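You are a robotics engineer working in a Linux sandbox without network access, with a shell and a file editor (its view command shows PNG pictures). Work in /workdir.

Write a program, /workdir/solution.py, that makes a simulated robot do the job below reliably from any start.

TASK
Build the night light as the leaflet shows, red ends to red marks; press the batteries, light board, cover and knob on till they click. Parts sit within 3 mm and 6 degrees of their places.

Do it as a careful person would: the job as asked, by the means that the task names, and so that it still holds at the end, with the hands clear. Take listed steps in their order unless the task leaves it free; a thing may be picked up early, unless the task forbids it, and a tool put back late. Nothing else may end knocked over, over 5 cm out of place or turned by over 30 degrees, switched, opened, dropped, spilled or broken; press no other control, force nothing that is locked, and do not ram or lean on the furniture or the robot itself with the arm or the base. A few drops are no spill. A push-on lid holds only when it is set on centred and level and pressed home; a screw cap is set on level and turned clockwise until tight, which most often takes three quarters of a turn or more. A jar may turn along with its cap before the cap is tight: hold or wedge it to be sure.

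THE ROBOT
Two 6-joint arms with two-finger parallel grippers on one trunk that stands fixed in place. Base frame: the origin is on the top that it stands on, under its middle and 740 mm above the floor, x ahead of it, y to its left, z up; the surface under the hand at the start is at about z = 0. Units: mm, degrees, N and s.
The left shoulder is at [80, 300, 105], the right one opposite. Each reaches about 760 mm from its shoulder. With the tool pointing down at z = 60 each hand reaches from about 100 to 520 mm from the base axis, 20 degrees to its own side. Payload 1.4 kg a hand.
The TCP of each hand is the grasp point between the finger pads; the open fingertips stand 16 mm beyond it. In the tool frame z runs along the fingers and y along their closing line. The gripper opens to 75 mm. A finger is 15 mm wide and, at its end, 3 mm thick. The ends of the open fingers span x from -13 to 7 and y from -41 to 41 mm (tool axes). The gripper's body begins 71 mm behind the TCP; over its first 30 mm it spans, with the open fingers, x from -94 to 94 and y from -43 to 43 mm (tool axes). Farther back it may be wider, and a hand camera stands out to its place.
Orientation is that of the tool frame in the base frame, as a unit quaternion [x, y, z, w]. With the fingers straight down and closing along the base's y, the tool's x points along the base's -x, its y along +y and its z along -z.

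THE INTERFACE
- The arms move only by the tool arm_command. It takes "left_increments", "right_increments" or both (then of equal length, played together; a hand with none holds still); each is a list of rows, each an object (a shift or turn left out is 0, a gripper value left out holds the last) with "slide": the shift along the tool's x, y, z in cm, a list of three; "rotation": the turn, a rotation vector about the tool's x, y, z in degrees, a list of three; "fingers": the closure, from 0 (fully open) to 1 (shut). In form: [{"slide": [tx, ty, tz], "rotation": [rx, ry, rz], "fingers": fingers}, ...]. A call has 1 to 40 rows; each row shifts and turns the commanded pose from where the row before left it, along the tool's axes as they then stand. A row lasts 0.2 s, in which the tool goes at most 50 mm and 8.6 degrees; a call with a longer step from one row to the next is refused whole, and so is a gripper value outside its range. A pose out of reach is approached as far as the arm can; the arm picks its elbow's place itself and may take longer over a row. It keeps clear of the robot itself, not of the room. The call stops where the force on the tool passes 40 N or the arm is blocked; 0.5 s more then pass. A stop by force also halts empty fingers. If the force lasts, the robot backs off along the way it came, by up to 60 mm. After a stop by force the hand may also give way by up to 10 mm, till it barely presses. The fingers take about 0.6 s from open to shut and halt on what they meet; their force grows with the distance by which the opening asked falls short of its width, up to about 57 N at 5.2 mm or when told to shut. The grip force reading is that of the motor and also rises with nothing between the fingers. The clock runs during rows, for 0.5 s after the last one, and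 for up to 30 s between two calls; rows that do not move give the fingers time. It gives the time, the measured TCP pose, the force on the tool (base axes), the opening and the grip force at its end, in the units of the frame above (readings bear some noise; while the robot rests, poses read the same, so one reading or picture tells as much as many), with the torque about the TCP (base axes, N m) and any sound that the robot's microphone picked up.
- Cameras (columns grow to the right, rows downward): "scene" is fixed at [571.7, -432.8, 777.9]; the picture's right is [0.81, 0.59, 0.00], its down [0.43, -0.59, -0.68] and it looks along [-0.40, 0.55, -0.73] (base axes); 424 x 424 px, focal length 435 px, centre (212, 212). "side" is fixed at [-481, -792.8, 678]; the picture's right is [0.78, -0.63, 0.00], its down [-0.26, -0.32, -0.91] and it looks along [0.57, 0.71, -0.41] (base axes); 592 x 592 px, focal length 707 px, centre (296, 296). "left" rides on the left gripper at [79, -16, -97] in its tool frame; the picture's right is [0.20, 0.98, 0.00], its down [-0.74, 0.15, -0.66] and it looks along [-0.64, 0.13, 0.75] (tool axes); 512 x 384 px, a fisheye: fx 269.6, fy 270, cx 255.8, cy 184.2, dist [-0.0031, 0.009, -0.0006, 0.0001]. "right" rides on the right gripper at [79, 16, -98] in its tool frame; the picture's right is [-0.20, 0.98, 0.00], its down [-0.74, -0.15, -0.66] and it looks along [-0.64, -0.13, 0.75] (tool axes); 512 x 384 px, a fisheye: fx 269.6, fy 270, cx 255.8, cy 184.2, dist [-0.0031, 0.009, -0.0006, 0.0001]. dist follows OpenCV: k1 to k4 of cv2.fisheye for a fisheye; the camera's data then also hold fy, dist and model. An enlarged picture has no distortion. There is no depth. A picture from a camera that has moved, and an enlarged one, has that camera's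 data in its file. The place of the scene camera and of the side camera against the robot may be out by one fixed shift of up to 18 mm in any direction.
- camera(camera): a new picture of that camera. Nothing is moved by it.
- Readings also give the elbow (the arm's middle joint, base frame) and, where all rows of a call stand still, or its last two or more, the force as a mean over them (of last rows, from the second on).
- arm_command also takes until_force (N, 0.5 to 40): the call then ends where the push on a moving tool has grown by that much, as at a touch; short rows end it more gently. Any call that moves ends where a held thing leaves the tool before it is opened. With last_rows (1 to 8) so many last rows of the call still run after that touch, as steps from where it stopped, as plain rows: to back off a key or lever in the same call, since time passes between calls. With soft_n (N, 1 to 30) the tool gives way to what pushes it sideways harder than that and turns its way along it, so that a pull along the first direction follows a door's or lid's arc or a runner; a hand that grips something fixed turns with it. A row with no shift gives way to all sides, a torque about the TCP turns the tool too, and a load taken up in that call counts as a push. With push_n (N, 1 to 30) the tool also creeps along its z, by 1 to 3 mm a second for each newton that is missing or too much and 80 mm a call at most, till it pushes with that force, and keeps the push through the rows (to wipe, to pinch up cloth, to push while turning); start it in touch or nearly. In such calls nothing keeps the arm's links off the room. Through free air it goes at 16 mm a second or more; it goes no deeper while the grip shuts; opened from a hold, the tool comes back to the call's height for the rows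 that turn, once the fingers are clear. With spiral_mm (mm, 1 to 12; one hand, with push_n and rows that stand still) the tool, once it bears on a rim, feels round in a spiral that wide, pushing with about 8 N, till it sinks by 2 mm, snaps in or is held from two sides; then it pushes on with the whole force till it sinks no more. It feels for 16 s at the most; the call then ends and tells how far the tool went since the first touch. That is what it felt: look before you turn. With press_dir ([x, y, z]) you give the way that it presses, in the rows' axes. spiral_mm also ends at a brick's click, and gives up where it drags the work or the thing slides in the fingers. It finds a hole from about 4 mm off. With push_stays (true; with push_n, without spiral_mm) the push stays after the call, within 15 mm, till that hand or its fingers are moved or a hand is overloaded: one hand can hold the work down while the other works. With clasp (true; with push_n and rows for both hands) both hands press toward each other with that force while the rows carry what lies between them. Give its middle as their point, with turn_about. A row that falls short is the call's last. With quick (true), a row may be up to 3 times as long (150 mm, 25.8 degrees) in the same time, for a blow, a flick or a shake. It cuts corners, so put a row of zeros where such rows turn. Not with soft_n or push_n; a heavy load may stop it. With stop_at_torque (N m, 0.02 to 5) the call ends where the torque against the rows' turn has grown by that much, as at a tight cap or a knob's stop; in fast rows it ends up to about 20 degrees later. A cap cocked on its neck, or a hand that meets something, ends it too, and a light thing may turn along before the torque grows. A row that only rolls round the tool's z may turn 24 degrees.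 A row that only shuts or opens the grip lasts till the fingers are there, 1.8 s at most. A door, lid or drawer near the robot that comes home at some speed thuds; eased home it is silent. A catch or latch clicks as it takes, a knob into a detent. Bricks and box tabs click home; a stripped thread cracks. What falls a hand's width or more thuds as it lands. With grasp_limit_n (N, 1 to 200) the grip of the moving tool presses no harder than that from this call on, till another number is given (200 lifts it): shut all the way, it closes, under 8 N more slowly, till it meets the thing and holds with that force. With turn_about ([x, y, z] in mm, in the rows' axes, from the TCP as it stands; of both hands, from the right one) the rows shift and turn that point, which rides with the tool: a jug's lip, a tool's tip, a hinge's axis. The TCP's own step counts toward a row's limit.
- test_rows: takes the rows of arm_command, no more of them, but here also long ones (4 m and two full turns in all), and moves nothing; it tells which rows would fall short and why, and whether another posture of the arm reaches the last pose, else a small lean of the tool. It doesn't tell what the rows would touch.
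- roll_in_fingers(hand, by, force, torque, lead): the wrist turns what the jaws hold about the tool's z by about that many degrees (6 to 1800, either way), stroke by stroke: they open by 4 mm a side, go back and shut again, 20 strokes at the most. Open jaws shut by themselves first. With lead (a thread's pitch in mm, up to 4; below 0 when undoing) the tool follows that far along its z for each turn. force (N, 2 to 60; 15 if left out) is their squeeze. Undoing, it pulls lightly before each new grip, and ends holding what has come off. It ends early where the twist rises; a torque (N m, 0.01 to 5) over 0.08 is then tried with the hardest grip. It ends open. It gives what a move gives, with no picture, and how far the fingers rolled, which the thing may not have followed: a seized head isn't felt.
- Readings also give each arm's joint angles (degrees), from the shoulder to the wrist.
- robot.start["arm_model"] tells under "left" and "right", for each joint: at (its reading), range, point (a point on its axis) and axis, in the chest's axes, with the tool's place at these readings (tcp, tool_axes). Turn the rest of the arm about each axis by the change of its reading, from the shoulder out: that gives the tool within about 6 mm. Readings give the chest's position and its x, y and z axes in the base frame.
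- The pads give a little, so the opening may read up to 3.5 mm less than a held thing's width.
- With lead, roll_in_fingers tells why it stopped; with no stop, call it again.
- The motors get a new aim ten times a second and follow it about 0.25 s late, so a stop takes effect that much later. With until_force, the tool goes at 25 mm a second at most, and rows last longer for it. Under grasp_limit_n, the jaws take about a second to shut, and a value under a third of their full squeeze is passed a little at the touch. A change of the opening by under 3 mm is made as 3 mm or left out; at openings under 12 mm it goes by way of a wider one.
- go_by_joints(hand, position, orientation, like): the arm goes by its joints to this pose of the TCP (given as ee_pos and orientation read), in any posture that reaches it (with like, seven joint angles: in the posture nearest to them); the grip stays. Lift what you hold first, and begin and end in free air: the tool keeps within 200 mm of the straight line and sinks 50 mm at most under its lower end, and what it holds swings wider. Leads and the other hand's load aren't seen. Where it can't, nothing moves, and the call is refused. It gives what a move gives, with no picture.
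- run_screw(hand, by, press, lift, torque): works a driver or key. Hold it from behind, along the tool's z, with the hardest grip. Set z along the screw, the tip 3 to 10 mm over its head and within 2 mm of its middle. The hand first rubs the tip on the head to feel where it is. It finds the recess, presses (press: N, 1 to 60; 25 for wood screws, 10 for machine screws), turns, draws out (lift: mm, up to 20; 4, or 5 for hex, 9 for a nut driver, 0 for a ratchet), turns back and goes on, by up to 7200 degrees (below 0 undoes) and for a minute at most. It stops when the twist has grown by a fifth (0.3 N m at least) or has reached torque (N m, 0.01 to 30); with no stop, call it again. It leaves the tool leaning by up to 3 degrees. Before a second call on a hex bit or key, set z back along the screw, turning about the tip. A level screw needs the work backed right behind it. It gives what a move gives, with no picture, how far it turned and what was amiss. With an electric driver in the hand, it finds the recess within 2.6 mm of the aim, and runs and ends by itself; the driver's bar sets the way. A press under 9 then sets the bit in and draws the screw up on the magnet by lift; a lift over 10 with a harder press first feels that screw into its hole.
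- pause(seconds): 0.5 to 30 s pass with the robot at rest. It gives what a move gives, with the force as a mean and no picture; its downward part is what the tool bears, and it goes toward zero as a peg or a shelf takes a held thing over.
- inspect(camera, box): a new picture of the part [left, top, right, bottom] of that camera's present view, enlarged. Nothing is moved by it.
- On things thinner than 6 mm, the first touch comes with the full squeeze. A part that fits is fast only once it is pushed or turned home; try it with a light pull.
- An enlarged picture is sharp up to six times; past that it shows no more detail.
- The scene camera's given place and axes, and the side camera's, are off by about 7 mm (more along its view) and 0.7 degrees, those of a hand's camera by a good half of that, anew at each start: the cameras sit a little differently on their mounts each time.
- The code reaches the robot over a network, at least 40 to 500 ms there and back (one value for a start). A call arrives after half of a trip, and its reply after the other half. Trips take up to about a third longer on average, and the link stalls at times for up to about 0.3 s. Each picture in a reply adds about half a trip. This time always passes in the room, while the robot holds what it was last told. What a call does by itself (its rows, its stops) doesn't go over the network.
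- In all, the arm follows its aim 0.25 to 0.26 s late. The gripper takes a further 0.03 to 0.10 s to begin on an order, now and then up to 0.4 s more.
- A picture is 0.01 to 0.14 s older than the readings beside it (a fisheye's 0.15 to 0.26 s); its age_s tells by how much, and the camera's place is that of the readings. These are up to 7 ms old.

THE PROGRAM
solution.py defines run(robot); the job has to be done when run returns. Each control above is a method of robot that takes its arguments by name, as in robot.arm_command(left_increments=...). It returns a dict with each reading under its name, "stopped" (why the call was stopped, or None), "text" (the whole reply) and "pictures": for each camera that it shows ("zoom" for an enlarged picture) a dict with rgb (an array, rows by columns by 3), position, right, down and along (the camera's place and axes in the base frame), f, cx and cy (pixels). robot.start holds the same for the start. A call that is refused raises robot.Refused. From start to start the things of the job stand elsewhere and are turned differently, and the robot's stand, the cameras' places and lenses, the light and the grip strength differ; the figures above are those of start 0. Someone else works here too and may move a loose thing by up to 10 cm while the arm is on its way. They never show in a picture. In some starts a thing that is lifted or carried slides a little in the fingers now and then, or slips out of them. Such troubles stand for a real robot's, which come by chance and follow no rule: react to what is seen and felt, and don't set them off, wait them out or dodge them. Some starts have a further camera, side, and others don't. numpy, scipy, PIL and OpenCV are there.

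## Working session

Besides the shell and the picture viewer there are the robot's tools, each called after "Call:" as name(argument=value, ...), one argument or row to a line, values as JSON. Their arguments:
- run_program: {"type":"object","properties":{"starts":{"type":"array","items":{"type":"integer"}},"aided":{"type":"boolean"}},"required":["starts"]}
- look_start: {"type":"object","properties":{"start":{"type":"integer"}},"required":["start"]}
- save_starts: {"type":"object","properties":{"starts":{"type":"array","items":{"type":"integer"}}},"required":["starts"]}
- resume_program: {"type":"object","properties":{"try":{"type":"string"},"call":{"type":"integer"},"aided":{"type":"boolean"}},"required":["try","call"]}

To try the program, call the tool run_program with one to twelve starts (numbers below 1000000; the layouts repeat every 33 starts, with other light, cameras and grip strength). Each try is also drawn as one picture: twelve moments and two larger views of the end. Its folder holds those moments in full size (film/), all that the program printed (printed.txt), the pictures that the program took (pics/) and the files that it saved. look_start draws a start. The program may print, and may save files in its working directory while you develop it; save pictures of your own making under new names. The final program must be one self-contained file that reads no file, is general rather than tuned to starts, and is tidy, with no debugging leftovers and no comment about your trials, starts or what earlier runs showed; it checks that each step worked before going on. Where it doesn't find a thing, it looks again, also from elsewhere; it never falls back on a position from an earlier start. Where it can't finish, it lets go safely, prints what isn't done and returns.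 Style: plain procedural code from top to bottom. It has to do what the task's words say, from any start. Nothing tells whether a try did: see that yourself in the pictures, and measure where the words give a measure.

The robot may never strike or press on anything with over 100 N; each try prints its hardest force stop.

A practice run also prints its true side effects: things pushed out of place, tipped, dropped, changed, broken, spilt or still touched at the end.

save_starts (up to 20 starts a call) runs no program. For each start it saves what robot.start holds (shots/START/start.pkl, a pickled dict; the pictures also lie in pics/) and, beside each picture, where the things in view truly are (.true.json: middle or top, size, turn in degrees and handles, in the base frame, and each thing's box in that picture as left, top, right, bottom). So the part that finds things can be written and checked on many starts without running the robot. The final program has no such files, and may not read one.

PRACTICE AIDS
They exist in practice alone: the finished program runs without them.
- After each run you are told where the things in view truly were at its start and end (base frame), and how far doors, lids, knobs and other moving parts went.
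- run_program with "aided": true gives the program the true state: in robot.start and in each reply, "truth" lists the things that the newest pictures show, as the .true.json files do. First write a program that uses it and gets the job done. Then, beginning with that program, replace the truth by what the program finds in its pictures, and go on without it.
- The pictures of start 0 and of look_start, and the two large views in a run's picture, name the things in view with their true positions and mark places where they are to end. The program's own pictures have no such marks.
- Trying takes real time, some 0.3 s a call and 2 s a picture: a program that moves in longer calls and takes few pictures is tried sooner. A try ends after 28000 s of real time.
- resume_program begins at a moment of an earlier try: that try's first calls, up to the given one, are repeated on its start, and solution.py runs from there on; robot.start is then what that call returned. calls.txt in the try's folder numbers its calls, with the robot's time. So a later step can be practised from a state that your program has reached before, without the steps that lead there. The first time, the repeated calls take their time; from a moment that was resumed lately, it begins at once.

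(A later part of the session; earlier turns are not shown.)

```bash
cd /workdir && cat lib/20_models.py lib/40_belief.py; cat fallen.py t.py devlib/exp9.py
```

```text
# ---------------------------------------------------------------- shapes made of convex solids

# name: log(R/G), log(B/G) and log brightness against the grey table, and the spread of the hue in degrees
COLOURS = {
    "table": (0, 0, 0, 0), "dark": (0, 0, -1.2, 0), "white": (0, 0, 0.3, 0), "metal": (0, 0, -0.1, 0),
    "shade": (0, 0, -1.0, 0), "red": (0.9, -0.05, -0.7, 16), "orange": (0.55, -0.55, -0.4, 22),
    "wood": (0.16, -0.40, -0.1, 16), "yellow": (0.17, -0.8, -0.1, 14), "brown": (0.33, -0.30, -0.9, 14),
    "green": (-0.6, -0.6, -0.7, 14), "cell": (-0.5, -0.28, -0.8, 16), "blue": (-0.45, 0.52, -0.5, 20),
    "purple": (0.38, 0.62, -0.7, 22), "paper": (0, 0, 0.2, 0)}
NAMES = list(COLOURS)
TONES = np.array(list(COLOURS.values()), float)
CHROMA = np.exp(TONES[:, :3] @ [[2, -1, -1], [-1, -1, 2], [3, 3, 3]] / 3) @ (np.eye(3) - 1 / 3)


def box(x, y, z):
    return np.array([(i, j, k) for i in x for j in y for k in z], float)


def drum(x, y, z, radius, sides=24):
    """An upright cylinder."""
    a = np.arange(sides) * 2 * np.pi / sides
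    return np.array([(x + radius * np.cos(t), y + radius * np.sin(t), k) for k in z for t in a])


def patch(x, y, z):
    """A printed mark on a level face."""
    return box(x, y, (z, z + 0.05))


def model_of(solids):
    """Planes and edges of a list of (corner points, colour name)."""
    planes, first, ends, normals, owner, count = [], [], [], [], [], 0
    for n, (points, _) in enumerate(solids):
        hull = ConvexHull(points)
        eq = hull.equations
        face = (np.abs(eq[:, None] - eq[None]).max(-1) < 1e-6).argmax(1)
        first.append(sum(map(len, planes)))
        planes.append(eq[np.unique(face)])
        for i, beside in enumerate(hull.neighbors):
            for k, j in enumerate(beside):
                if i < j and face[i] != face[j]:
                    ends.append(count + np.delete(hull.simplices[i], k))
                    normals.append((eq[i, :3], eq[j, :3]))
                    owner.append(n)
        count += len(points)
    return {"points": np.vstack([p for p, _ in solids]), "planes": np.vstack(planes).astype(np.float32),
            "first": np.array(first), "ends": np.array(ends), "normals": np.array(normals), "owner": np.array(owner),
            "colour": np.array([NAMES.index(c) for _, c in solids])}


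# ---------------------------------------------------------------- the kit

PANELS = {"wave": "blue", "hill": "green", "mountain": "purple", "sun": "orange"}
BATTERIES = ("first battery", "second battery")
SLOT_Y, RACK_Y, TAB = (2.5, 13.5, 24.5, 35.5), (-69, -23, 23, 69), 14.0
SHEET = shift(y=-96.5) @ turn(X, 62)


def base_solids():
    solids = [(box((-75, 75), (-50, 50), (0, 10)), "wood"),
              (np.vstack([box((-71.6, 71.6), (-46.6, 46.6), (10, 13)), box((-68.6, 68.6), (-43.6, 43.6), (16,))]), "dark"),
              (patch((-56.2, -48), (2.9, 35.1), 16), "red"), (drum(0, -28, (16, 30), 7.4, 12), "dark"),
              (drum(0, -28, (30, 30.5), 7.4, 12), "metal"), (drum(0, -28, (30.5, 53), 3, 12), "metal")]
    for side in (-1, 1):
        x = 40.1 * side
        solids += [(patch((-37.2, -26.9), (19 + 2.9 * side, 19 + 9.1 * side), 16), "yellow"),
                   (patch((x - 25.2, x - 16), (-11.7, -9.5), 16), "white"),
                   (patch((x + 16.1, x + 23.5), (-10, -7.3), 16), "red"), (patch((x + 18.5, x + 21.1), (-12.3, -4.9), 16), "red"),
                   (box((x + 25.8, x + 28.5), (-33.9, -22.1), (16, 30.7)), "red"),
                   (box((x - 25.8, x - 28.5), (-33.9, -22.1), (16, 30.7)), "metal"),
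                   (box((-44.5, 44.5), (19 + 19 * side, 19 + 22.3 * side), (16, 19)), "dark"),
                   (box((41 * side, 44.5 * side), (0, 38), (16, 19)), "dark")]
        solids += [(box((x + 18 * a, x + 24 * a), (-28 + 7.6 * b, -28 + 10 * b), (16, 26)), "dark")
                   for a in (-1, 1) for b in (-1, 1)]
    return solids


def cover_solids():
    slots = [(patch((-30.5, 30.5), (y - 2.45, y + 2.45), 43.2), "shade") for y in SLOT_Y]
    return [(box((-75, 75), (-50, 50), (0, 31.8)), "wood"), (box((-42, 42), (-5.7, 43.7), (31.8, 43.2)), "wood"),
            (drum(0, -28, (31.8, 31.85), 4.55, 12), "shade")] + slots


def board_solids():
    diodes = [(patch((x - 1.8, x + 1.8), (y - 1.85, y + 1.85), 14.3), "yellow")
              for x in -21 + 10.41 * np.arange(6) for y in (-7.77, 7.77)]
    return [(box((-40, 40), (-18, 18), (0, 14.25)), "white"), (patch((-37.8, -28.6), (-16.2, 16.2), 14.3), "red")] + diodes


def battery_solids():
    return [(drum(0, 0, ends, 7.1)[:, [2, 0, 1]], colour) for ends, colour in (((-25, 10.35), "cell"), ((10.35, 24.25), "red"))]


def knob_solids():
    return [(np.vstack([drum(0, 0, (0, 15), 10.9), drum(0, 0, (17,), 9.4)]), "dark")]


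def panel_top(name, x):
    """Height of a panel's upper edge over the foot of its tab."""
    x = np.abs(x)
    if name == "wave":
        return 45 + 4 * np.cos(2 * np.pi * x / 30)
    if name == "hill":
        return 64 - 9 * np.cos(2 * np.pi * x / 70)
    if name == "mountain":
        return np.interp(x, (0, 22, 38, 60), (100, 78, 90, 70))
    return np.where(x <= 42, 86 + np.sqrt(np.maximum(42 ** 2 - x ** 2, 0)), 80)


def slab(outline):
    return np.array([(x, y, z) for x, z in outline for y in (-2, 2)], float)


def panel_solids(name):
    if name == "sun":
        arc = np.linspace(0, np.pi, 19)
        pieces = [box((-60, 60), (-2, 2), (TAB, 80)), slab([(42, 70), *zip(42 * np.cos(arc), 86 + 42 * np.sin(arc)), (-42, 70)])]
    else:
        x = {"wave": np.linspace(-60, 60, 25), "hill": np.linspace(-60, 60, 19), "mountain": (-60, -38, -22, 0, 22, 38, 60)}[name]
        pieces = [slab([(a, TAB), (b, TAB), (a, panel_top(name, a)), (b, panel_top(name, b))]) for a, b in zip(x, x[1:])]
    return [(piece, PANELS[name]) for piece in [box((-30, 30), (-2, 2), (0, TAB))] + pieces]


def rack_solids():
    walls = [(box((-35, 35), (y + 2.5 * side, y + 8.5 * side), (6, 19)), "brown") for y in RACK_Y for side in (-1, 1)]
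    return [(box((-35, 35), (-87, 87), (0, 6)), "brown")] + walls


def rest_solids():
    return [(box((-32, 32), (-40, 40), (0, 3)), "brown")]


def leaflet_solids():
    return [(apply(SHEET, box((-210, 210), (0, 297), (-3, 0))), "paper")]


def hand_solids(opening):
    """The fingers and the gripper's body in the tool's frame."""
    sections = ((15.5, -4.7, 6.1, 0.1, 2.95), (2, -16.6, 6.15, 0, 5.25), (-13, -30.35, 6.55, 0.9, 7.9),
                (-46, -60.3, 6.2, 2.9, 22.05), (-58, -76.3, 6.2, 3.9, 26.5))
    solids = [(box((-94, 8), (-70, 70), (-92, -58)), "dark")]
    for side in (-1, 1):
        rings = [box((x0, x1), (side * (opening / 2 + y0), side * (opening / 2 + y1)), (z,)) for z, x0, x1, y0, y1 in sections]
        solids += [(np.vstack(pair), "dark") for pair in zip(rings, rings[1:])]
    return solids


SOLIDS = {"leaflet": leaflet_solids(), "base": base_solids(), "cover": cover_solids(), "rack": rack_solids(), "rest": rest_solids(),
          "board": board_solids(), **{name: battery_solids() for name in BATTERIES}, "knob": knob_solids(),
          **{name: panel_solids(name) for name in PANELS}}
MODELS = {name: model_of(solids) for name, solids in SOLIDS.items()}
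PLAIN_COVER = model_of(SOLIDS["cover"][:-len(SLOT_Y)])

# Plainer shapes, to keep clear of.
BULK = {name: model_of([(points, "dark") for points in solids]) for name, solids in {
    "base": [box((-75, 75), (-50, 50), (0, 16)), box((-45, 45), (-3, 41), (0, 19)), box((-7, 7), (-35, -21), (0, 31)),
             box((-3, 3), (-31, -25), (0, 53))]
            + [box((x + 18 * a, x + 29 * a), (-38, -18), (0, 31)) for x in (-40, 40) for a in (-1, 1)],
    "cover": [box((-75, 75), (-50, 50), (0, 32)), box((-42, 42), (-5.7, 43.7), (0, 44))],
    "rack": [box((-35, 35), (-87, 87), (0, 6))] + [box((-35, 35), (y - 8.5, y + 8.5), (0, 19)) for y in RACK_Y],
    "board": [box((-40, 40), (-18, 18), (0, 14.3))],
    **{name: [drum(0, 0, (-25, 25), 7.3, 12)[:, [2, 0, 1]]] for name in BATTERIES}, "knob": [drum(0, 0, (0, 17), 11.2, 12)],
    "rest": [box((-32, 32), (-40, 40), (0, 3))] + [box((8 * a, 24 * a), (-32, 32), (0, 13)) for a in (-1, 1)],
    "leaflet": [np.vstack([box((-218, 218), (-105, 105), (0,)), box((-218, 218), (32, 55), (272,))])],
    "wave": [box((-60, 60), (-2, 2), (0, 49))], "hill": [box((-60, 60), (-2, 2), (0, 73))],
    "mountain": [slab([(-60, 0), (60, 0), (60, 70), (38, 90), (0, 100), (-38, 90), (-60, 70)])],
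    "sun": [box((-60, 60), (-2, 2), (0, 80)), drum(0, 86, (-2, 2), 43, 12)[:, [0, 2, 1]]]}.items()}

# In the order of the leaflet: what each part goes onto, and its place there.
PLACES = {"first battery": ("base", shift(-40.1, -28, 27.5)), "second battery": ("base", shift(40.1, -28, 27.5)),
          "board": ("base", shift(0, 19, 16)), "cover": ("base", shift(0, 0, 10)), "knob": ("cover", shift(0, -28, 33)),
          **{name: ("cover", shift(0, y, 30)) for name, y in zip(PANELS, SLOT_Y)}}
RACKED = {name: ("rack", shift(0, y, 6)) for name, y in zip(PANELS, RACK_Y)}


# ---------------------------------------------------------------- what is known: one Kalman filter for arms and things

ARM_PART = {hand: np.arange(22) + 22 * n for n, hand in enumerate(SIDE)}
THING_PART = {name: np.arange(6) + 44 + 6 * n for n, name in enumerate(MODELS)}


def arm_errors(job, hand):
    return job["state"][ARM_PART[hand]]


def tool_pose(job, hand):
    return true_frames(arm_errors(job, hand), job["arms"][hand]["q"], hand)[-1]


def camera_pose(job, hand):
    return tool_pose(job, hand) @ job["arms"][hand]["mount"]


def held_pose(job, hand):
    return tool_pose(job, hand) @ job["arms"][hand]["grip"]


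def anchor_of(job, name):
    """The thing with a pose of its own that this one is or sits on, and its place there."""
    return job["fitted"].get(name, (name, np.eye(4)))


def thing_pose(job, name):
    anchor, place = anchor_of(job, name)
    return job["anchors"][anchor] @ nudge(job["state"][THING_PART[anchor]]) @ place


def thing_poses(job):
    """Poses of all the things that are known and in no hand."""
    carried = [name for name, (holder, _) in job["fitted"].items() if holder in job["anchors"]]
    return {name: thing_pose(job, name) for name in (*job["anchors"], *carried)}


def expect(job, name, T, doubt):
    """Forget what was known of a thing, and take it to be about at T."""
    part = THING_PART[name]
    job["fitted"].pop(name, None)
    job["anchors"][name], job["state"][part] = T, 0
    job["doubt"][part], job["doubt"][:, part] = 0, 0
    job["doubt"][np.ix_(part, part)] = doubt


def forget(job, name):
    job["anchors"].pop(name, None)
    job["fitted"].pop(name, None)


def lose(job, name):
    """A thing is not where it was expected; it is to be sought from there."""
    job["last seen"][name] = thing_pose(job, name)[:3, 3]
    forget(job, name)


def whole(job, name):
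    """The shape of a thing with all that sits on it."""
    parts = [(name, np.eye(4))] + [(part, place) for part, (holder, place) in job["fitted"].items() if holder == name]
    return model_of([(apply(place, points), colour) for part, place in parts for points, colour in SOLIDS[part]])


def place_of(job, name):
    holder, place = job["goals"][name]
    return thing_pose(job, holder) @ place


def at_place(job, name):
    return anchor_of(job, name)[0] == anchor_of(job, job["goals"][name][0])[0]


def loosen(job, name, mm, degrees):
    """Allow for a thing having slid on the table."""
    anchor = anchor_of(job, name)[0]
    part, axes = THING_PART[anchor], np.kron(np.eye(2), thing_pose(job, anchor)[:3, :3])
    job["doubt"][np.ix_(part, part)] += axes.T @ spread((mm, mm, 0), (0, 0, 0 if name == "knob" else degrees)) @ axes


def holds_out(job, hand):
    """Whether both hands are at work on a part that this one holds."""
    return job["arms"][hand]["holds"] in job["anchors"]


def predict(job, hand, name, state, q=None):
    """A thing's pose in the frame of a hand's camera, and how that depends on the state."""
    (anchor, place), arm = anchor_of(job, name), job["arms"][hand]
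    part = np.r_[ARM_PART[hand], THING_PART[anchor]]
    states = state[part] + 0.01 * np.eye(29, 28, -1)
    cameras = true_frames(states[:, :22], np.tile(arm["q"] if q is None else q, (29, 1)), hand)[-1] @ arm["mount"]
    T = inv(cameras) @ job["anchors"][anchor] @ nudge(states[:, 22:]) @ place
    slopes = np.zeros((6, len(state)))
    slopes[:, part] = gap(T[0], T[1:]).T / 0.01
    return T[0], slopes


def play_of(job, name):
    """Covariance of a part's pose against the thing that it sits on."""
    if name not in job["fitted"]:
        return spread(0, 0)
    return spread((1, 0.5, 0.5), (2, 0.5, 0.7)) if name in PANELS else spread(0.6, 1)


def renew_left_over(job, hand):
    """The unexplained part of an arm's error holds only near where it was last seen."""
    arm, part = job["arms"][hand], ARM_PART[hand][LEFT_OVER]
    keep = 0.8 * np.exp(-length((arm["q"] - arm["looked from"]) * JOINT_TRAVEL) / 200)
    arm["looked from"] = arm["q"]
    job["state"][part] *= keep
    job["doubt"][part] *= keep
    job["doubt"][:, part] *= keep
    job["doubt"][part, part] += (1 - keep ** 2) * ARM_SPREAD[LEFT_OVER] ** 2


def believe(job, hand, name, fit, limit=80):
    """Take in a thing's fitted pose, unless it is too unlike what was expected."""
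    state, doubt = job["state"], job["doubt"]
    size, eye = np.ptp(MODELS[name]["points"], axis=0).max(), inv(fit["pose"])[:3, 3]
    depth = np.r_[eye, 0, 0, 0] * (0.3 + length(eye) / 500) / size
    noise = fit["noise"] + np.outer(depth, depth) + spread(0.15 + length(eye) / 2000, 0.05 + (10 + length(eye) / 10) / size)
    noise += play_of(job, name)
    for _ in range(3):
        T, slopes = predict(job, hand, name, state)
        surprise = gap(T, fit["pose"]) + fit["step"] + slopes @ (state - job["state"])
        weight = inv(slopes @ doubt @ slopes.T + noise)
        oddness = surprise @ weight @ surprise
        if oddness > 16:
            weight = inv(slopes @ doubt @ slopes.T + noise * oddness / 16)
        gain = doubt @ slopes.T @ weight
        state = job["state"] + gain @ surprise
    fit["oddness"] = oddness
    if oddness > limit:
        return False
    doubt = doubt - gain @ slopes @ doubt
    job["state"], job["doubt"] = state, (doubt + doubt.T) / 2
    return True


from lib import *
def truth_at(L, k, key):
    for j in list(range(k, len(L['log']))) + list(range(k, 0, -1)):
        th = L['log'][j][2].get('truth') or []; th = th['things'] if isinstance(th, dict) else th
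        th = [t for t in th if t['name'] == key]
        if th: return th
def views(run, name):
    """overview pictures taken after the drop of a part, each with a job that fits it"""
    L = pickle.load(open(f'runs/{run}/log.pkl', 'rb'))
    n, tag = [k for k in L['jobs'] if k[1] == 'dropped ' + name][0]
    end = min([k[0] for k in L['jobs'] if k[0] > n] + [len(L['log'])])
    files = sorted(glob.glob(f'runs/{run}/pics/*.png'), key=lambda f: int(os.path.basename(f).split('_')[0]))
    for k in range(n, min(end + 1, len(L['log']))):
        call, kw, r, _ = L['log'][k]
        if call == 'camera' and kw['camera'] in SIDE:
            hand = kw['camera']; job = load_job(run, tag)[0]; forget(job, name)
            take_readings(job, [e[2] for e in L['log'][:k] if 'left_ee_pos' in e[2]][-1])
            m = sum(e[0] == 'camera' and e[1]['camera'] == hand for e in L['log'][:k + 1])
            f = [f for f in files if f.endswith(hand + '.png') and not os.path.basename(f).startswith('000')][m - 1]
            pic = prepare(dict(r['pictures'][hand], rgb=cv2.imread(f)[..., ::-1]), job['arms'][hand]['tone'])
            pic['hand'] = model_of(hand_solids(job['arms'][hand]['opening'])), inv(job['arms'][hand]['mount'])
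            key = {v: k for k, v in TRUE.items()}[name].replace('2', '')
            t = min(truth_at(L, k, key), key=lambda t: length(np.array(t['centre']) - job['last seen'][name]) + 1000 * any(length(np.array(t['centre']) - T[:3, 3]) < 9 for o, T in thing_poses(job).items() if o in BATTERIES))
            yield job, hand, pic, t
CASES = [('023_start6', 'board'), ('023_start12', 'board'), ('023_start17', 'board'), ('023_start22', 'knob'), ('023_start27', 'knob'), ('023_start22', 'second battery')]
if __name__ == '__main__':
    rows = []
    for run, name in CASES:
        row = []
        for job, hand, pic, t in views(run, name):
            P = apply(inv(camera_pose(job, hand)), t['centre']); uv = project(pic, P)
            if inside(pic, uv, 20) and length(P) < 450 and len(row) < 6:
                row.append(cv2.resize(cv2.getRectSubPix(np.ascontiguousarray(pic['rgb'][..., ::-1]), (100, 100), tuple(map(float, uv))), (200, 200), interpolation=cv2.INTER_CUBIC))
        rows.append(np.hstack(row + [np.zeros((200, 200, 3), np.uint8)] * (6 - len(row))))
    cv2.imwrite('v/a.png', np.vstack(rows))
from fallen import *
for run, name in CASES:
    print(run, name)
    for n, (job, hand, pic, t) in enumerate(views(run, name)):
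        P = apply(inv(camera_pose(job, hand)), t['centre'])
        if not (inside(pic, project(pic, P), 20) and length(P) < 450) or n > 9: continue
        t0 = time.time(); spots = spot_part(job, hand, pic, name)
        mid = MODELS[name]['points'].mean(0)
        print('  ', n, 'far %.0f' % length(P), [((apply(g[0], mid) - t['centre']).round(), int(np.degrees(np.arccos(g[0][2, 2]))), int(np.degrees(np.arctan2(g[0][1, 0], g[0][0, 0])) - t['yaw'])) for g in spots], '%.1fs' % (time.time() - t0))


# ---------------------------------------------------------------- drop harness (practice only): small parts, each let fall once
DROP = {'armed': None, 'after': 0}
plain_send = send
def send(job, hand, joints, opening=None, **options):
    arm = job['arms'][hand]
    if arm['holds'] and arm['holds'] == DROP['armed']:
        joints = np.array(joints)
        P = frames(np.vstack([arm['aim'], joints]), hand)[-1][:, :3, 3]
        gone = np.cumsum(length(np.diff(P, axis=0)))
        low = held_pose(job, hand)[2, 3] + P[1:, 2] - P[0, 2]
        due = (gone > DROP['after']) | ((np.diff(P[:, 2]) < -2) & (len(joints) < 14) & (DROP['after'] < DROP['total'] - 100))
        if due.any():
            k = int(np.argmax(due)); name = arm['holds']; DROP['armed'] = None
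            poses = frames(np.vstack([arm['aim'], joints[:k + 3]]), hand)[-1]
            rows = [{"slide": (s[:3] / 10).tolist(), "rotation": s[3:].tolist()} for s in gap(poses[:-1], poses[1:]).round(6)]
            rows[max(k - 1, 0)]['fingers'] = float(np.clip(1 - (arm['width'] + 12) / 75, 0, 1))
            for a in range(0, len(rows), 40): reply = job['robot'].arm_command(**{hand + '_increments': rows[a:a + 40]})
            take_readings(job, reply); arm['aim'] = arm['q'] if reply['stopped'] else joints[:k + 3][-1]
            arm['holds'] = None
            job['last seen'][name] = held_pose(job, hand)[:3, 3]
            SAY(job, 'DROPPED', name, held_pose(job, hand)[:3, 3], 'after %.0f' % (DROP['total'] - DROP['after'] + gone[k]), reply['stopped'])
            KEEP(job, 'dropped ' + name)
            raise Setback('test drop')
        DROP['after'] -= gone[-1]
    return plain_send(job, hand, joints, opening, **options)
def run(robot):
    job = begin(robot)
    rnd = np.random.default_rng(int(abs(robot.start['left_ee_pos'][0] * 1000 + robot.start['right_ee_pos'][2] * 77)))
    for hand in SIDE:
        raise_hand(job, hand); find_mount(job, hand)
    survey(job)
    KEEP(job, 'surveyed')
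    for name in list(PLACES)[:5]:
        after = rnd.uniform(15, 120) if rnd.random() < 0.5 else rnd.uniform(120, 450)
        DROP.update(armed=name, after=after, total=after)
        try:
            fit_part(job, name); print('fitted', name, end='; ')
        except Trouble as trouble:
            print('Stopped:', trouble); SAY(job, 'TROUBLE', trouble); KEEP(job, 'trouble')
            for hand, arm in job['arms'].items():
                if arm['holds']: let_go(job, hand)
            break
    for hand in SIDE: park(job, hand)
```

```bash
cd /workdir && cat lib/30_vision.py lib/55_motion.py
```

```text
# ---------------------------------------------------------------- pictures

def log_colour(rgb):
    v = np.log(np.asarray(rgb, np.float32) + 6.0)
    return np.stack([v[..., 0] - v[..., 1], v[..., 2] - v[..., 1], v.mean(-1)], -1)


def table_tone(rgb):
    """Tone of the grey table: the commonest near-neutral colour among the brighter pixels."""
    f = log_colour(cv2.GaussianBlur(rgb, (0, 0), 1.5)[::3, ::3]).reshape(-1, 3)
    f = f[(np.hypot(f[:, 0] - 0.05, f[:, 1] + 0.05) < 0.27) & (f[:, 2] > 4.3)]
    if len(f) < 100:
        return np.array([0.03, -0.03, 5.0], np.float32)
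    tone = np.median(f, 0)
    for _ in range(3):
        near = f[np.hypot(f[:, 0] - tone[0], f[:, 1] - tone[1]) < 0.06]
        tone = np.median(near, 0) if len(near) else tone
    return tone


def prepare(picture, usual=None):
    """A picture with its colours put relative to the table's; usual is the tone that this camera mostly shows."""
    pic = dict(picture)
    rgb = np.ascontiguousarray(picture["rgb"])
    tone = table_tone(rgb)
    if usual is not None and (length(tone[:2] - usual[:2]) > 0.06 or abs(tone[2] - usual[2]) > 0.35):
        tone = usual
    smooth = cv2.GaussianBlur(rgb.astype(np.float32), (0, 0), 0.7)
    pic["tone"] = tone
    pic["feature"] = log_colour(smooth) - tone
    pic["balanced"] = smooth * np.exp(-np.array([tone[0], 0, tone[1]], np.float32) - tone[2])
    pic["size"], pic["open"] = np.array(rgb.shape[1::-1]), np.ones(rgb.shape[:2], np.float32)
    pic["camera"] = pose(np.array([picture["right"], picture["down"], picture["along"]]).T, picture["position"])
    return pic


def project(pic, P):
    """Pixel of points given in the camera's frame."""
    P = np.asarray(P, float)
    if pic.get("model") == "fisheye":
        r = np.hypot(P[..., 0], P[..., 1]) + 1e-9
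        a = np.arctan2(r, P[..., 2])
        k = a * np.polyval(np.r_[pic["dist"][::-1], 1.0], np.minimum(a * a, 2.0)) / r
    else:
        k = 1.0 / np.maximum(P[..., 2], 1e-3)
    return np.stack([pic["cx"] + pic["f"] * k * P[..., 0], pic["cy"] + pic.get("fy", pic["f"]) * k * P[..., 1]], -1) - 0.5


def rays(pic, uv):
    """Unit directions of pixels in the camera's frame."""
    m = (np.asarray(uv, float) + 0.5 - [pic["cx"], pic["cy"]]) / [pic["f"], pic.get("fy", pic["f"])]
    if pic.get("model") == "fisheye":
        r = np.hypot(m[..., 0], m[..., 1]) + 1e-9
        a = r
        for _ in range(3):
            a = r / np.polyval(np.r_[pic["dist"][::-1], 1.0], a * a)
        return np.concatenate([m * (np.sin(a) / r)[..., None], np.cos(a)[..., None]], -1)
    d = np.concatenate([m, np.ones(m.shape[:-1] + (1,))], -1)
    return d / length(d)[..., None]


def inside(pic, uv, border=0.0):
    return np.all((uv >= border) & (uv <= pic["size"] - 1 - border), -1)


def sample(image, uv):
    uv = uv.astype(np.float32)
    return cv2.remap(image, uv[..., 0], uv[..., 1], cv2.INTER_LINEAR, borderMode=cv2.BORDER_REPLICATE)


def likeness(feature, colour):
    """From 0 to 1: how much these pixels look like the colour with this number."""
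    a, b, light = feature[..., 0], feature[..., 1], feature[..., 2]
    ra, rb, _, width = TONES[colour]
    strength, name = np.hypot(a, b), NAMES[colour]
    if width:
        off = np.degrees(np.arctan2(a * rb - b * ra, a * ra + b * rb))
        like = ramp(strength / np.hypot(ra, rb), 0.2, 0.6) * np.exp(-0.5 * (off / width) ** 2)
        return like * ramp(strength, 1.05, 0.8) if name in ("wood", "brown") else like
    grey = ramp(strength, 0.3, 0.15)
    if name == "dark":
        return grey * ramp(light, -0.3, -0.9)
    if name == "shade":
        return ramp(light, -0.3, -0.9)
    if name in ("white", "paper"):
        return grey * ramp(light, -0.5, 0.15)
    return grey * ramp(light, -1.1, -0.6)


def colour_map(pic, colour, blur):
    key = ("map", colour, blur)
    if key not in pic:
        pic[key] = cv2.GaussianBlur(likeness(pic["feature"], colour).astype(np.float32), (0, 0), blur)
    return pic[key]


# ---------------------------------------------------------------- fitting a shape to a picture

def cast_rays(model, T, directions):
    """Distance to the model at pose T (camera frame) along each ray, and the solid that is met (-1: none)."""
    back = inv(T)
    planes = model["planes"]
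    toward = (directions @ back[:3, :3].T).astype(np.float32) @ planes[:, :3].T
    toward[toward == 0] = 1e-9
    t = -(planes[:, :3] @ back[:3, 3].astype(np.float32) + planes[:, 3]) / toward
    enter = np.maximum.reduceat(np.where(toward < 0, t, -np.inf), model["first"], axis=1)
    leave = np.minimum.reduceat(np.where(toward > 0, t, np.inf), model["first"], axis=1)
    enter[(enter > leave) | (enter < 0)] = np.inf
    distance = enter.min(1)
    return distance, np.where(np.isfinite(distance), enter.argmin(1), -1)


def colours_along(scene, directions):
    """Distance, model number and colour that each ray meets first in a list of (model, pose)."""
    distance = np.full(len(directions), np.inf)
    which, colour = np.full(len(directions), -1), np.zeros(len(directions), int)
    for n, (model, T) in enumerate(scene):
        d, solid = cast_rays(model, T, directions)
        nearer = d < distance
        distance[nearer], which[nearer], colour[nearer] = d[nearer], n, model["colour"][solid[nearer]]
    return distance, which, colour


def outline_samples(pic, model, T, others, spacing=7.0):
    """Points on the visible edges where the model's colour changes, with both colours and the edge's normal."""
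    eye = inv(T)[:3, 3]
    A, B = model["points"][model["ends"]].transpose(1, 0, 2)
    facing = np.einsum("ijk,ik->ij", model["normals"], eye - A) > 0
    ahead = (apply(T, A)[:, 2] > 20) & (apply(T, B)[:, 2] > 20)
    edge = np.flatnonzero((facing[:, 0] != facing[:, 1]) & ahead)
    pixels = length(project(pic, apply(T, A[edge])) - project(pic, apply(T, B[edge])))
    count = np.where(pixels > 2.5, np.clip(np.round(pixels / spacing), 1, 120), 0).astype(int)
    edge = np.repeat(edge, count)
    t = (np.arange(len(edge)) - np.repeat(np.cumsum(count) - count, count) + 0.5) / np.repeat(count, count)
    P = A[edge] + t[:, None] * (B - A)[edge]
    uv = project(pic, apply(T, P))
    keep = inside(pic, uv, 4)
    edge, t, P, uv = edge[keep], t[keep], P[keep], uv[keep]
    way = project(pic, apply(T, P + 1e-3 * (B - A)[edge])) - uv
    normal = way[:, ::-1] * [1, -1] / (length(way)[:, None] + 1e-12)
    outward = model["normals"][edge].sum(1)
    normal *= np.sign(np.sum((project(pic, apply(T, P + 0.01 * outward)) - uv) * normal, 1))[:, None]
    probes = rays(pic, uv[None] + np.array([-2.2, -0.3, 0.3, 2.2])[:, None, None] * normal).reshape(-1, 3)
    distance, which, colour = (v.reshape(4, -1) for v in colours_along([(model, T)] + list(others), probes))
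    own, depth = model["colour"][model["owner"][edge]], length(apply(T, P))
    keep = (which[1] == 0) & (colour[0] == own) & (colour[1] == own) & (colour[2] != own) & (colour[2] == colour[3])
    keep &= (distance[1] > depth - 4.0) & (distance[2] > depth - 1.5) & (distance[3] > depth - 4.0)
    for side in (-7.0, 7.0):
        keep &= colours_along(others, rays(pic, uv + side * normal))[0] > depth - 2.0
    return {"edge": edge[keep], "t": t[keep], "P": P[keep], "normal": normal[keep], "own": own[keep], "beyond": colour[2][keep]}


def find_edges(pic, samples, uv, reach):
    """Offset along each sample's normal to the best edge between its two colours, and how sure that is."""
    steps = np.arange(-reach - 3, reach + 4.0)
    line = uv[:, None] + steps[None, :, None] * samples["normal"][:, None]
    across = samples["normal"][:, None, ::-1] * [1.2, -1.2]
    rgb, feature = (sum(sample(pic[k], line + s * across) for s in (-1, 0, 1)) / 3 for k in ("balanced", "feature"))
    signal, score = np.zeros(line.shape[:2]), np.zeros((len(uv), len(steps) - 4))
    for own, beyond in set(zip(samples["own"], samples["beyond"])):
        m = (samples["own"] == own) & (samples["beyond"] == beyond)
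        tinted = [(c, sign) for c, sign in ((own, 1), (beyond, -1)) if TONES[c, 3]]
        brighter = np.sign(TONES[own, 2] - TONES[beyond, 2])
        if not tinted or "shade" in (NAMES[own], NAMES[beyond]) or (NAMES[own], NAMES[beyond]) == ("dark", "wood"):
            signal[m] = brighter * rgb[m].mean(-1)
            light = brighter * feature[m][..., 2]
            score[m] = ramp(light[:, :-4] - light[:, 4:], 0.05, 0.4)
            if NAMES[own] == "dark" and not tinted:
                score[m] *= ramp(np.hypot(feature[m][:, :-4, 0], feature[m][:, :-4, 1]), 0.45, 0.25)
            continue
        hue = CHROMA[own] - CHROMA[beyond]
        signal[m] = rgb[m] @ (hue / length(hue))
        for c, sign in tinted:
            like = sign * likeness(feature[m], c)
            score[m] += ramp(like[:, :-4] - like[:, 4:], 0.05, 0.5) / len(tinted)
        if NAMES[own] in PANELS.values():
            vivid = np.maximum(rgb[m] @ CHROMA[own], 1e-3)
            paler = ramp(vivid[:, 4:] / vivid[:, :-4], 0.8, 0.5) * likeness(feature[m][:, :-4], own)
            score[m] = np.maximum(score[m], 0.6 * paler)
    slope = signal[:, 1:-3] - signal[:, 3:-1]
    left, mid, right = slope[:, :-2], slope[:, 1:-1], slope[:, 2:]
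    peak = (mid >= left) & (mid > right) & (mid > 0.01)
    offset = steps[3:-3] + np.where(peak, 0.5 * (left - right) / np.minimum(left - 2 * mid + right, -1e-9), 0)
    sure = peak * score[:, 1:-1] * np.sqrt(np.maximum(mid, 0) / (mid.max(1, keepdims=True).clip(1e-6)))
    sure *= inside(pic, line[:, 3:-3], 2)
    best = (sure * np.exp(-0.5 * (offset / (0.7 * reach)) ** 2)).argmax(1)
    rows = np.arange(len(uv))
    return offset[rows, best], sure[rows, best]


def edge_slopes(pic, T, P, normal):
    """Pixels of the points, and how they move along their normals with each part of a nudge."""
    C = apply(T, P)
    uv = project(pic, C)
    g = np.stack([np.sum((project(pic, C + 0.01 * axis) - uv) * normal, 1) / 0.01 for axis in T[:3, :3].T], 1)
    return uv, np.hstack([g, np.radians(np.cross(P, g))])


def fit_pose(pic, model, T, doubt, others=(), prior=None, reaches=(12, 12, 8, 5, 4, 3)):
    """Refine the model's pose T in the camera's frame by its edges. doubt is the covariance of the prior pose.

    Gives the pose, its covariance, the share of its edge points that were found, and their number; also the step
    from there to the pose that the edges alone tell, with its covariance (noise)."""
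    prior = T if prior is None else prior
    known, close = inv(doubt), max(1.5, 0.3 * pic["f"] / length(T[:3, 3]))
    for n, reach in enumerate(reaches):
        if n % 2 == 0:
            samples = outline_samples(pic, model, T, others)
        if len(samples["P"]) < 8:
            return {"pose": prior, "doubt": doubt, "share": 0.0, "count": 0}
        uv, J = edge_slopes(pic, T, samples["P"], samples["normal"])
        offset, sure = find_edges(pic, samples, uv, reach)
        step, pull = np.zeros(6), gap(T, prior)
        for scale in (reach, 0.6 * reach, max(0.4 * reach, close), max(0.4 * reach, close)):
            weight = sure * np.maximum(1 - ((offset - J @ step) / (1.5 * scale)) ** 2, 0) ** 2
            weight *= min(1.0, 80.0 / (weight.sum() + 1e-9))
            total = known + J.T @ (weight[:, None] * J)
            step = np.linalg.solve(total, known @ pull + J.T @ (weight * offset))
        T = T @ nudge(step)
        found = (sure > 0.2) & (np.abs(offset - J @ step) < close)
    noise = inv(total - known + 1e-5 * np.eye(6))
    return {"pose": T, "doubt": inv(total), "share": float(found.mean()), "count": int(found.sum()),
            "step": noise @ J.T @ (weight * (offset - J @ step)), "noise": noise}


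def match_colours(pic, model, T, others, reach):
    """Slide the model's coloured patches over the picture by up to reach pixels: best score and moved pose."""
    uv = project(pic, apply(T, model["points"]))
    low, high = uv.min(0), uv.max(0)
    rim = 0.15 * max(high - low)
    low, high = np.maximum(low - rim, -reach), np.minimum(high + rim, pic["size"] + reach)
    if (high - low).min() < 4:
        return 0.0, T
    cell = max(1.0, np.sqrt(np.prod(high - low) / 1500))
    grid = np.stack(np.meshgrid(np.arange(low[0], high[0], cell), np.arange(low[1], high[1], cell)), -1)
    _, solid = cast_rays(model, T, rays(pic, grid).reshape(-1, 3))
    label = np.where(solid >= 0, model["colour"][solid], -1).reshape(grid.shape[:2])
    n = int(np.ceil(reach / cell))
    wide = np.stack(np.meshgrid(*(low[k] + cell * np.arange(-n, label.shape[1 - k] + n) for k in (0, 1))), -1)
    behind = colours_along(others, rays(pic, wide).reshape(-1, 3))[0] > length(apply(T, model["points"])).min()
    seen = (inside(pic, wide) & behind.reshape(wide.shape[:2])).astype(np.float32)
    score, shares = np.zeros((2 * n + 1, 2 * n + 1)), 0.0
    for colour in np.unique(label[label >= 0]):
        area = (label == colour).astype(np.float32)
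        ring = cv2.dilate(area, np.ones((7, 7))) - area
        like = sample(colour_map(pic, colour, round(0.5 * cell + 0.5)), wide) * seen
        means = [cv2.matchTemplate(like, m, cv2.TM_CCORR) / (cv2.matchTemplate(seen, m, cv2.TM_CCORR) + 0.25 * m.sum() + 1)
                 for m in (area, ring)]
        share = min(area.sum(), 25.0) * (1.0 if TONES[colour, 3] or NAMES[colour] == "dark" else 0.3)
        score += 1.25 * share * (means[0] - means[1])
        shares += share
    if not shares:
        return 0.0, T
    v, u = np.unravel_index(score.argmax(), score.shape)
    middle = (low + high) / 2
    a, b = rays(pic, middle), rays(pic, middle + cell * np.array([u - n, v - n]))
    return float(score.max() / shares), nudge(np.r_[0, 0, 0, np.degrees(np.cross(a, b))]) @ T


# ---------------------------------------------------------------- moving

FRICTION = 0.18
STIFFNESS = np.array([80, 80, 80, 10, 10, 10])


class Trouble(Exception):
    """The job cannot be finished."""


class Setback(Exception):
    """A step did not work; it is to be planned anew."""


def read_pose(reply, hand):
    return pose(Rotation.from_quat(reply[hand + "_orientation"]).as_matrix(), reply[hand + "_ee_pos"])


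def take_readings(job, reply):
    for hand, arm in job["arms"].items():
        arm["read"] = read_pose(reply, hand)
        arm["q"] = solve_joints(arm["read"], hand)
        arm["opening"] = reply[hand + "_opening"]
        arm["force"] = np.array(reply.get(hand + "_mean force", reply[hand + "_force"]))
    heard = str(reply.get("heard"))
    job["clicks"] += ("snap" in heard or "click" in heard) - ("pop" in heard)


def send(job, hand, joints, opening=None, **options):
    """Command the arm through these joint angles. Gives why it stopped, or None."""
    arm = job["arms"][hand]
    poses = frames(np.vstack([arm["aim"], joints]), hand)[-1]
    rows = [{"slide": (step[:3] / 10).tolist(), "rotation": step[3:].tolist()} for step in gap(poses[:-1], poses[1:]).round(6)]
    if opening is not None:
        rows[0]["fingers"] = float(np.clip(1 - opening / 75, 0, 1))
    for k in range(0, len(rows), 40):
        reply = job["robot"].arm_command(**{hand + "_increments": rows[k:k + 40]}, **options)
        take_readings(job, reply)
        arm["aim"] = arm["q"] if reply["stopped"] else joints[min(k + 40, len(rows)) - 1]
        SAY(job, '  STOPPED', reply["stopped"], arm["opening"], only=reply["stopped"])
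        if arm["holds"] and arm["opening"] < 0.4 * arm["width"]:
            name, arm["holds"] = arm["holds"], None
            job["last seen"][name] = held_pose(job, hand)[:3, 3]
            forget(job, name)
            raise Setback("the " + name + " slipped out of the fingers")
        if reply["stopped"]:
            return reply["stopped"]
    return None


def learn_droop(arm, moved):
    """In free air a joint trails its aim by its droop, and by its friction in the way that it moved."""
    lag = arm["aim"] - arm["q"]
    droop = arm["droop"] + 0.6 * ramp(np.abs(moved), 0.1, 0.3) * (lag - FRICTION * np.sign(moved) - arm["droop"])
    arm["droop"] = np.clip(np.clip(droop, lag - 1.5 * FRICTION, lag + 1.5 * FRICTION), -2.5, 2.5)


def glide(job, hand, goal, stride=10.0, free=True, opening=None, bias=0.0, **options):
    """Move the tool straight to a true pose, by at most stride mm a row. bias is added to the aims of the joints."""
    arm, start = job["arms"][hand], tool_pose(job, hand)
    step, before = gap(start, goal), arm["q"]
    count = int(max(length(step[:3]) / stride, length(step[3:]) / 3)) + 1
    path = true_joints(arm_errors(job, hand), start @ nudge(step * np.arange(1, count + 1)[:, None] / count), hand)
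    path += arm["droop"] + bias + FRICTION * np.clip((path - before) / 0.25, -1, 1)
    lead = np.linspace(arm["aim"], path[0], 2 + int(np.abs(path[0] - arm["aim"]).max() / 3))[1:-1]
    stopped = send(job, hand, np.vstack([lead, path, path[-1], path[-1]]), opening, **options)
    if free and not stopped:
        learn_droop(arm, arm["q"] - before)
    return stopped


def settle(job, hand, goal, within=0.7, point=(0, 0, 0), tries=5):
    """Steer by the readings until a point of the tool is where it is at the true pose goal."""
    for _ in range(tries):
        miss = gap(tool_pose(job, hand) @ shift(*point), goal @ shift(*point))
        if length(miss[:3]) < within and length(miss[3:]) < 0.8:
            return True
        glide(job, hand, goal)
    SAY(job, '    unsettled', miss)
    return False


def swing(job, hand, stops, stride=35.0, **options):
    """Move by the joints through these stops. Tells whether the arm got there."""
    arm, joints = job["arms"][hand], []
    q = arm["aim"]
    for stop in np.array(stops) + arm["droop"]:
        path = frames(np.linspace(q, stop, 41), hand)[-1]
        steps = gap(path[:-1], path[1:])
        count = int(1.5 * 40 * max(length(steps[:, :3]).max() / stride, length(steps[:, 3:]).max() / 8)) + 1
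        ease = np.arange(1, count + 1) / count
        joints += list(q + (stop - q) * (ease ** 2 * (3 - 2 * ease))[:, None])
        moved, q = stop - q, stop
    if send(job, hand, np.array(joints + joints[-1:]), **options):
        return False
    if np.abs(arm["aim"] - arm["q"]).max() > 4:
        arm["aim"] = arm["q"]
        return False
    learn_droop(arm, moved / 5)
    return True


def arm_balls(job, hand, opening=None):
    """Balls that cover a hand and what it holds."""
    arm = job["arms"][hand]
    balls = hand_balls(hand, max(arm["opening"], opening or 0))
    return np.vstack([balls, load_balls(arm["holds"], arm["grip"])]) if arm["holds"] else balls


def travel(job, hand, goal, opening=None):
    """Go round whatever is in the way to the joint angles goal. Tells whether the arm got there."""
    for _ in range(3):
        stops = route(job, hand, goal, arm_balls(job, hand, opening), surroundings(job, hand))
        if stops and swing(job, hand, stops, 25.0 if job["arms"][hand]["holds"] else 40.0, opening=opening):
            return True
    return False


def park(job, hand):
    return holds_out(job, hand) or length(job["arms"][hand]["q"] - PARKED[hand]) < 3 or travel(job, hand, PARKED[hand])


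def set_fingers(job, hand, opening, **options):
    send(job, hand, [job["arms"][hand]["aim"]] * 3, opening, **options)


def yielding(job, hand, force, point):
    """By how many degrees the aims of the joints must lead them to press with this force at a point of the tool."""
    places = (frames(job["arms"][hand]["q"] + 0.01 * np.eye(7, 6, -1), hand)[-1] @ shift(*point))[:, :3, 3]
    levers = (places[1:] - places[0]) / np.radians(0.01) / 1000
    return np.degrees(levers @ force / STIFFNESS)
```

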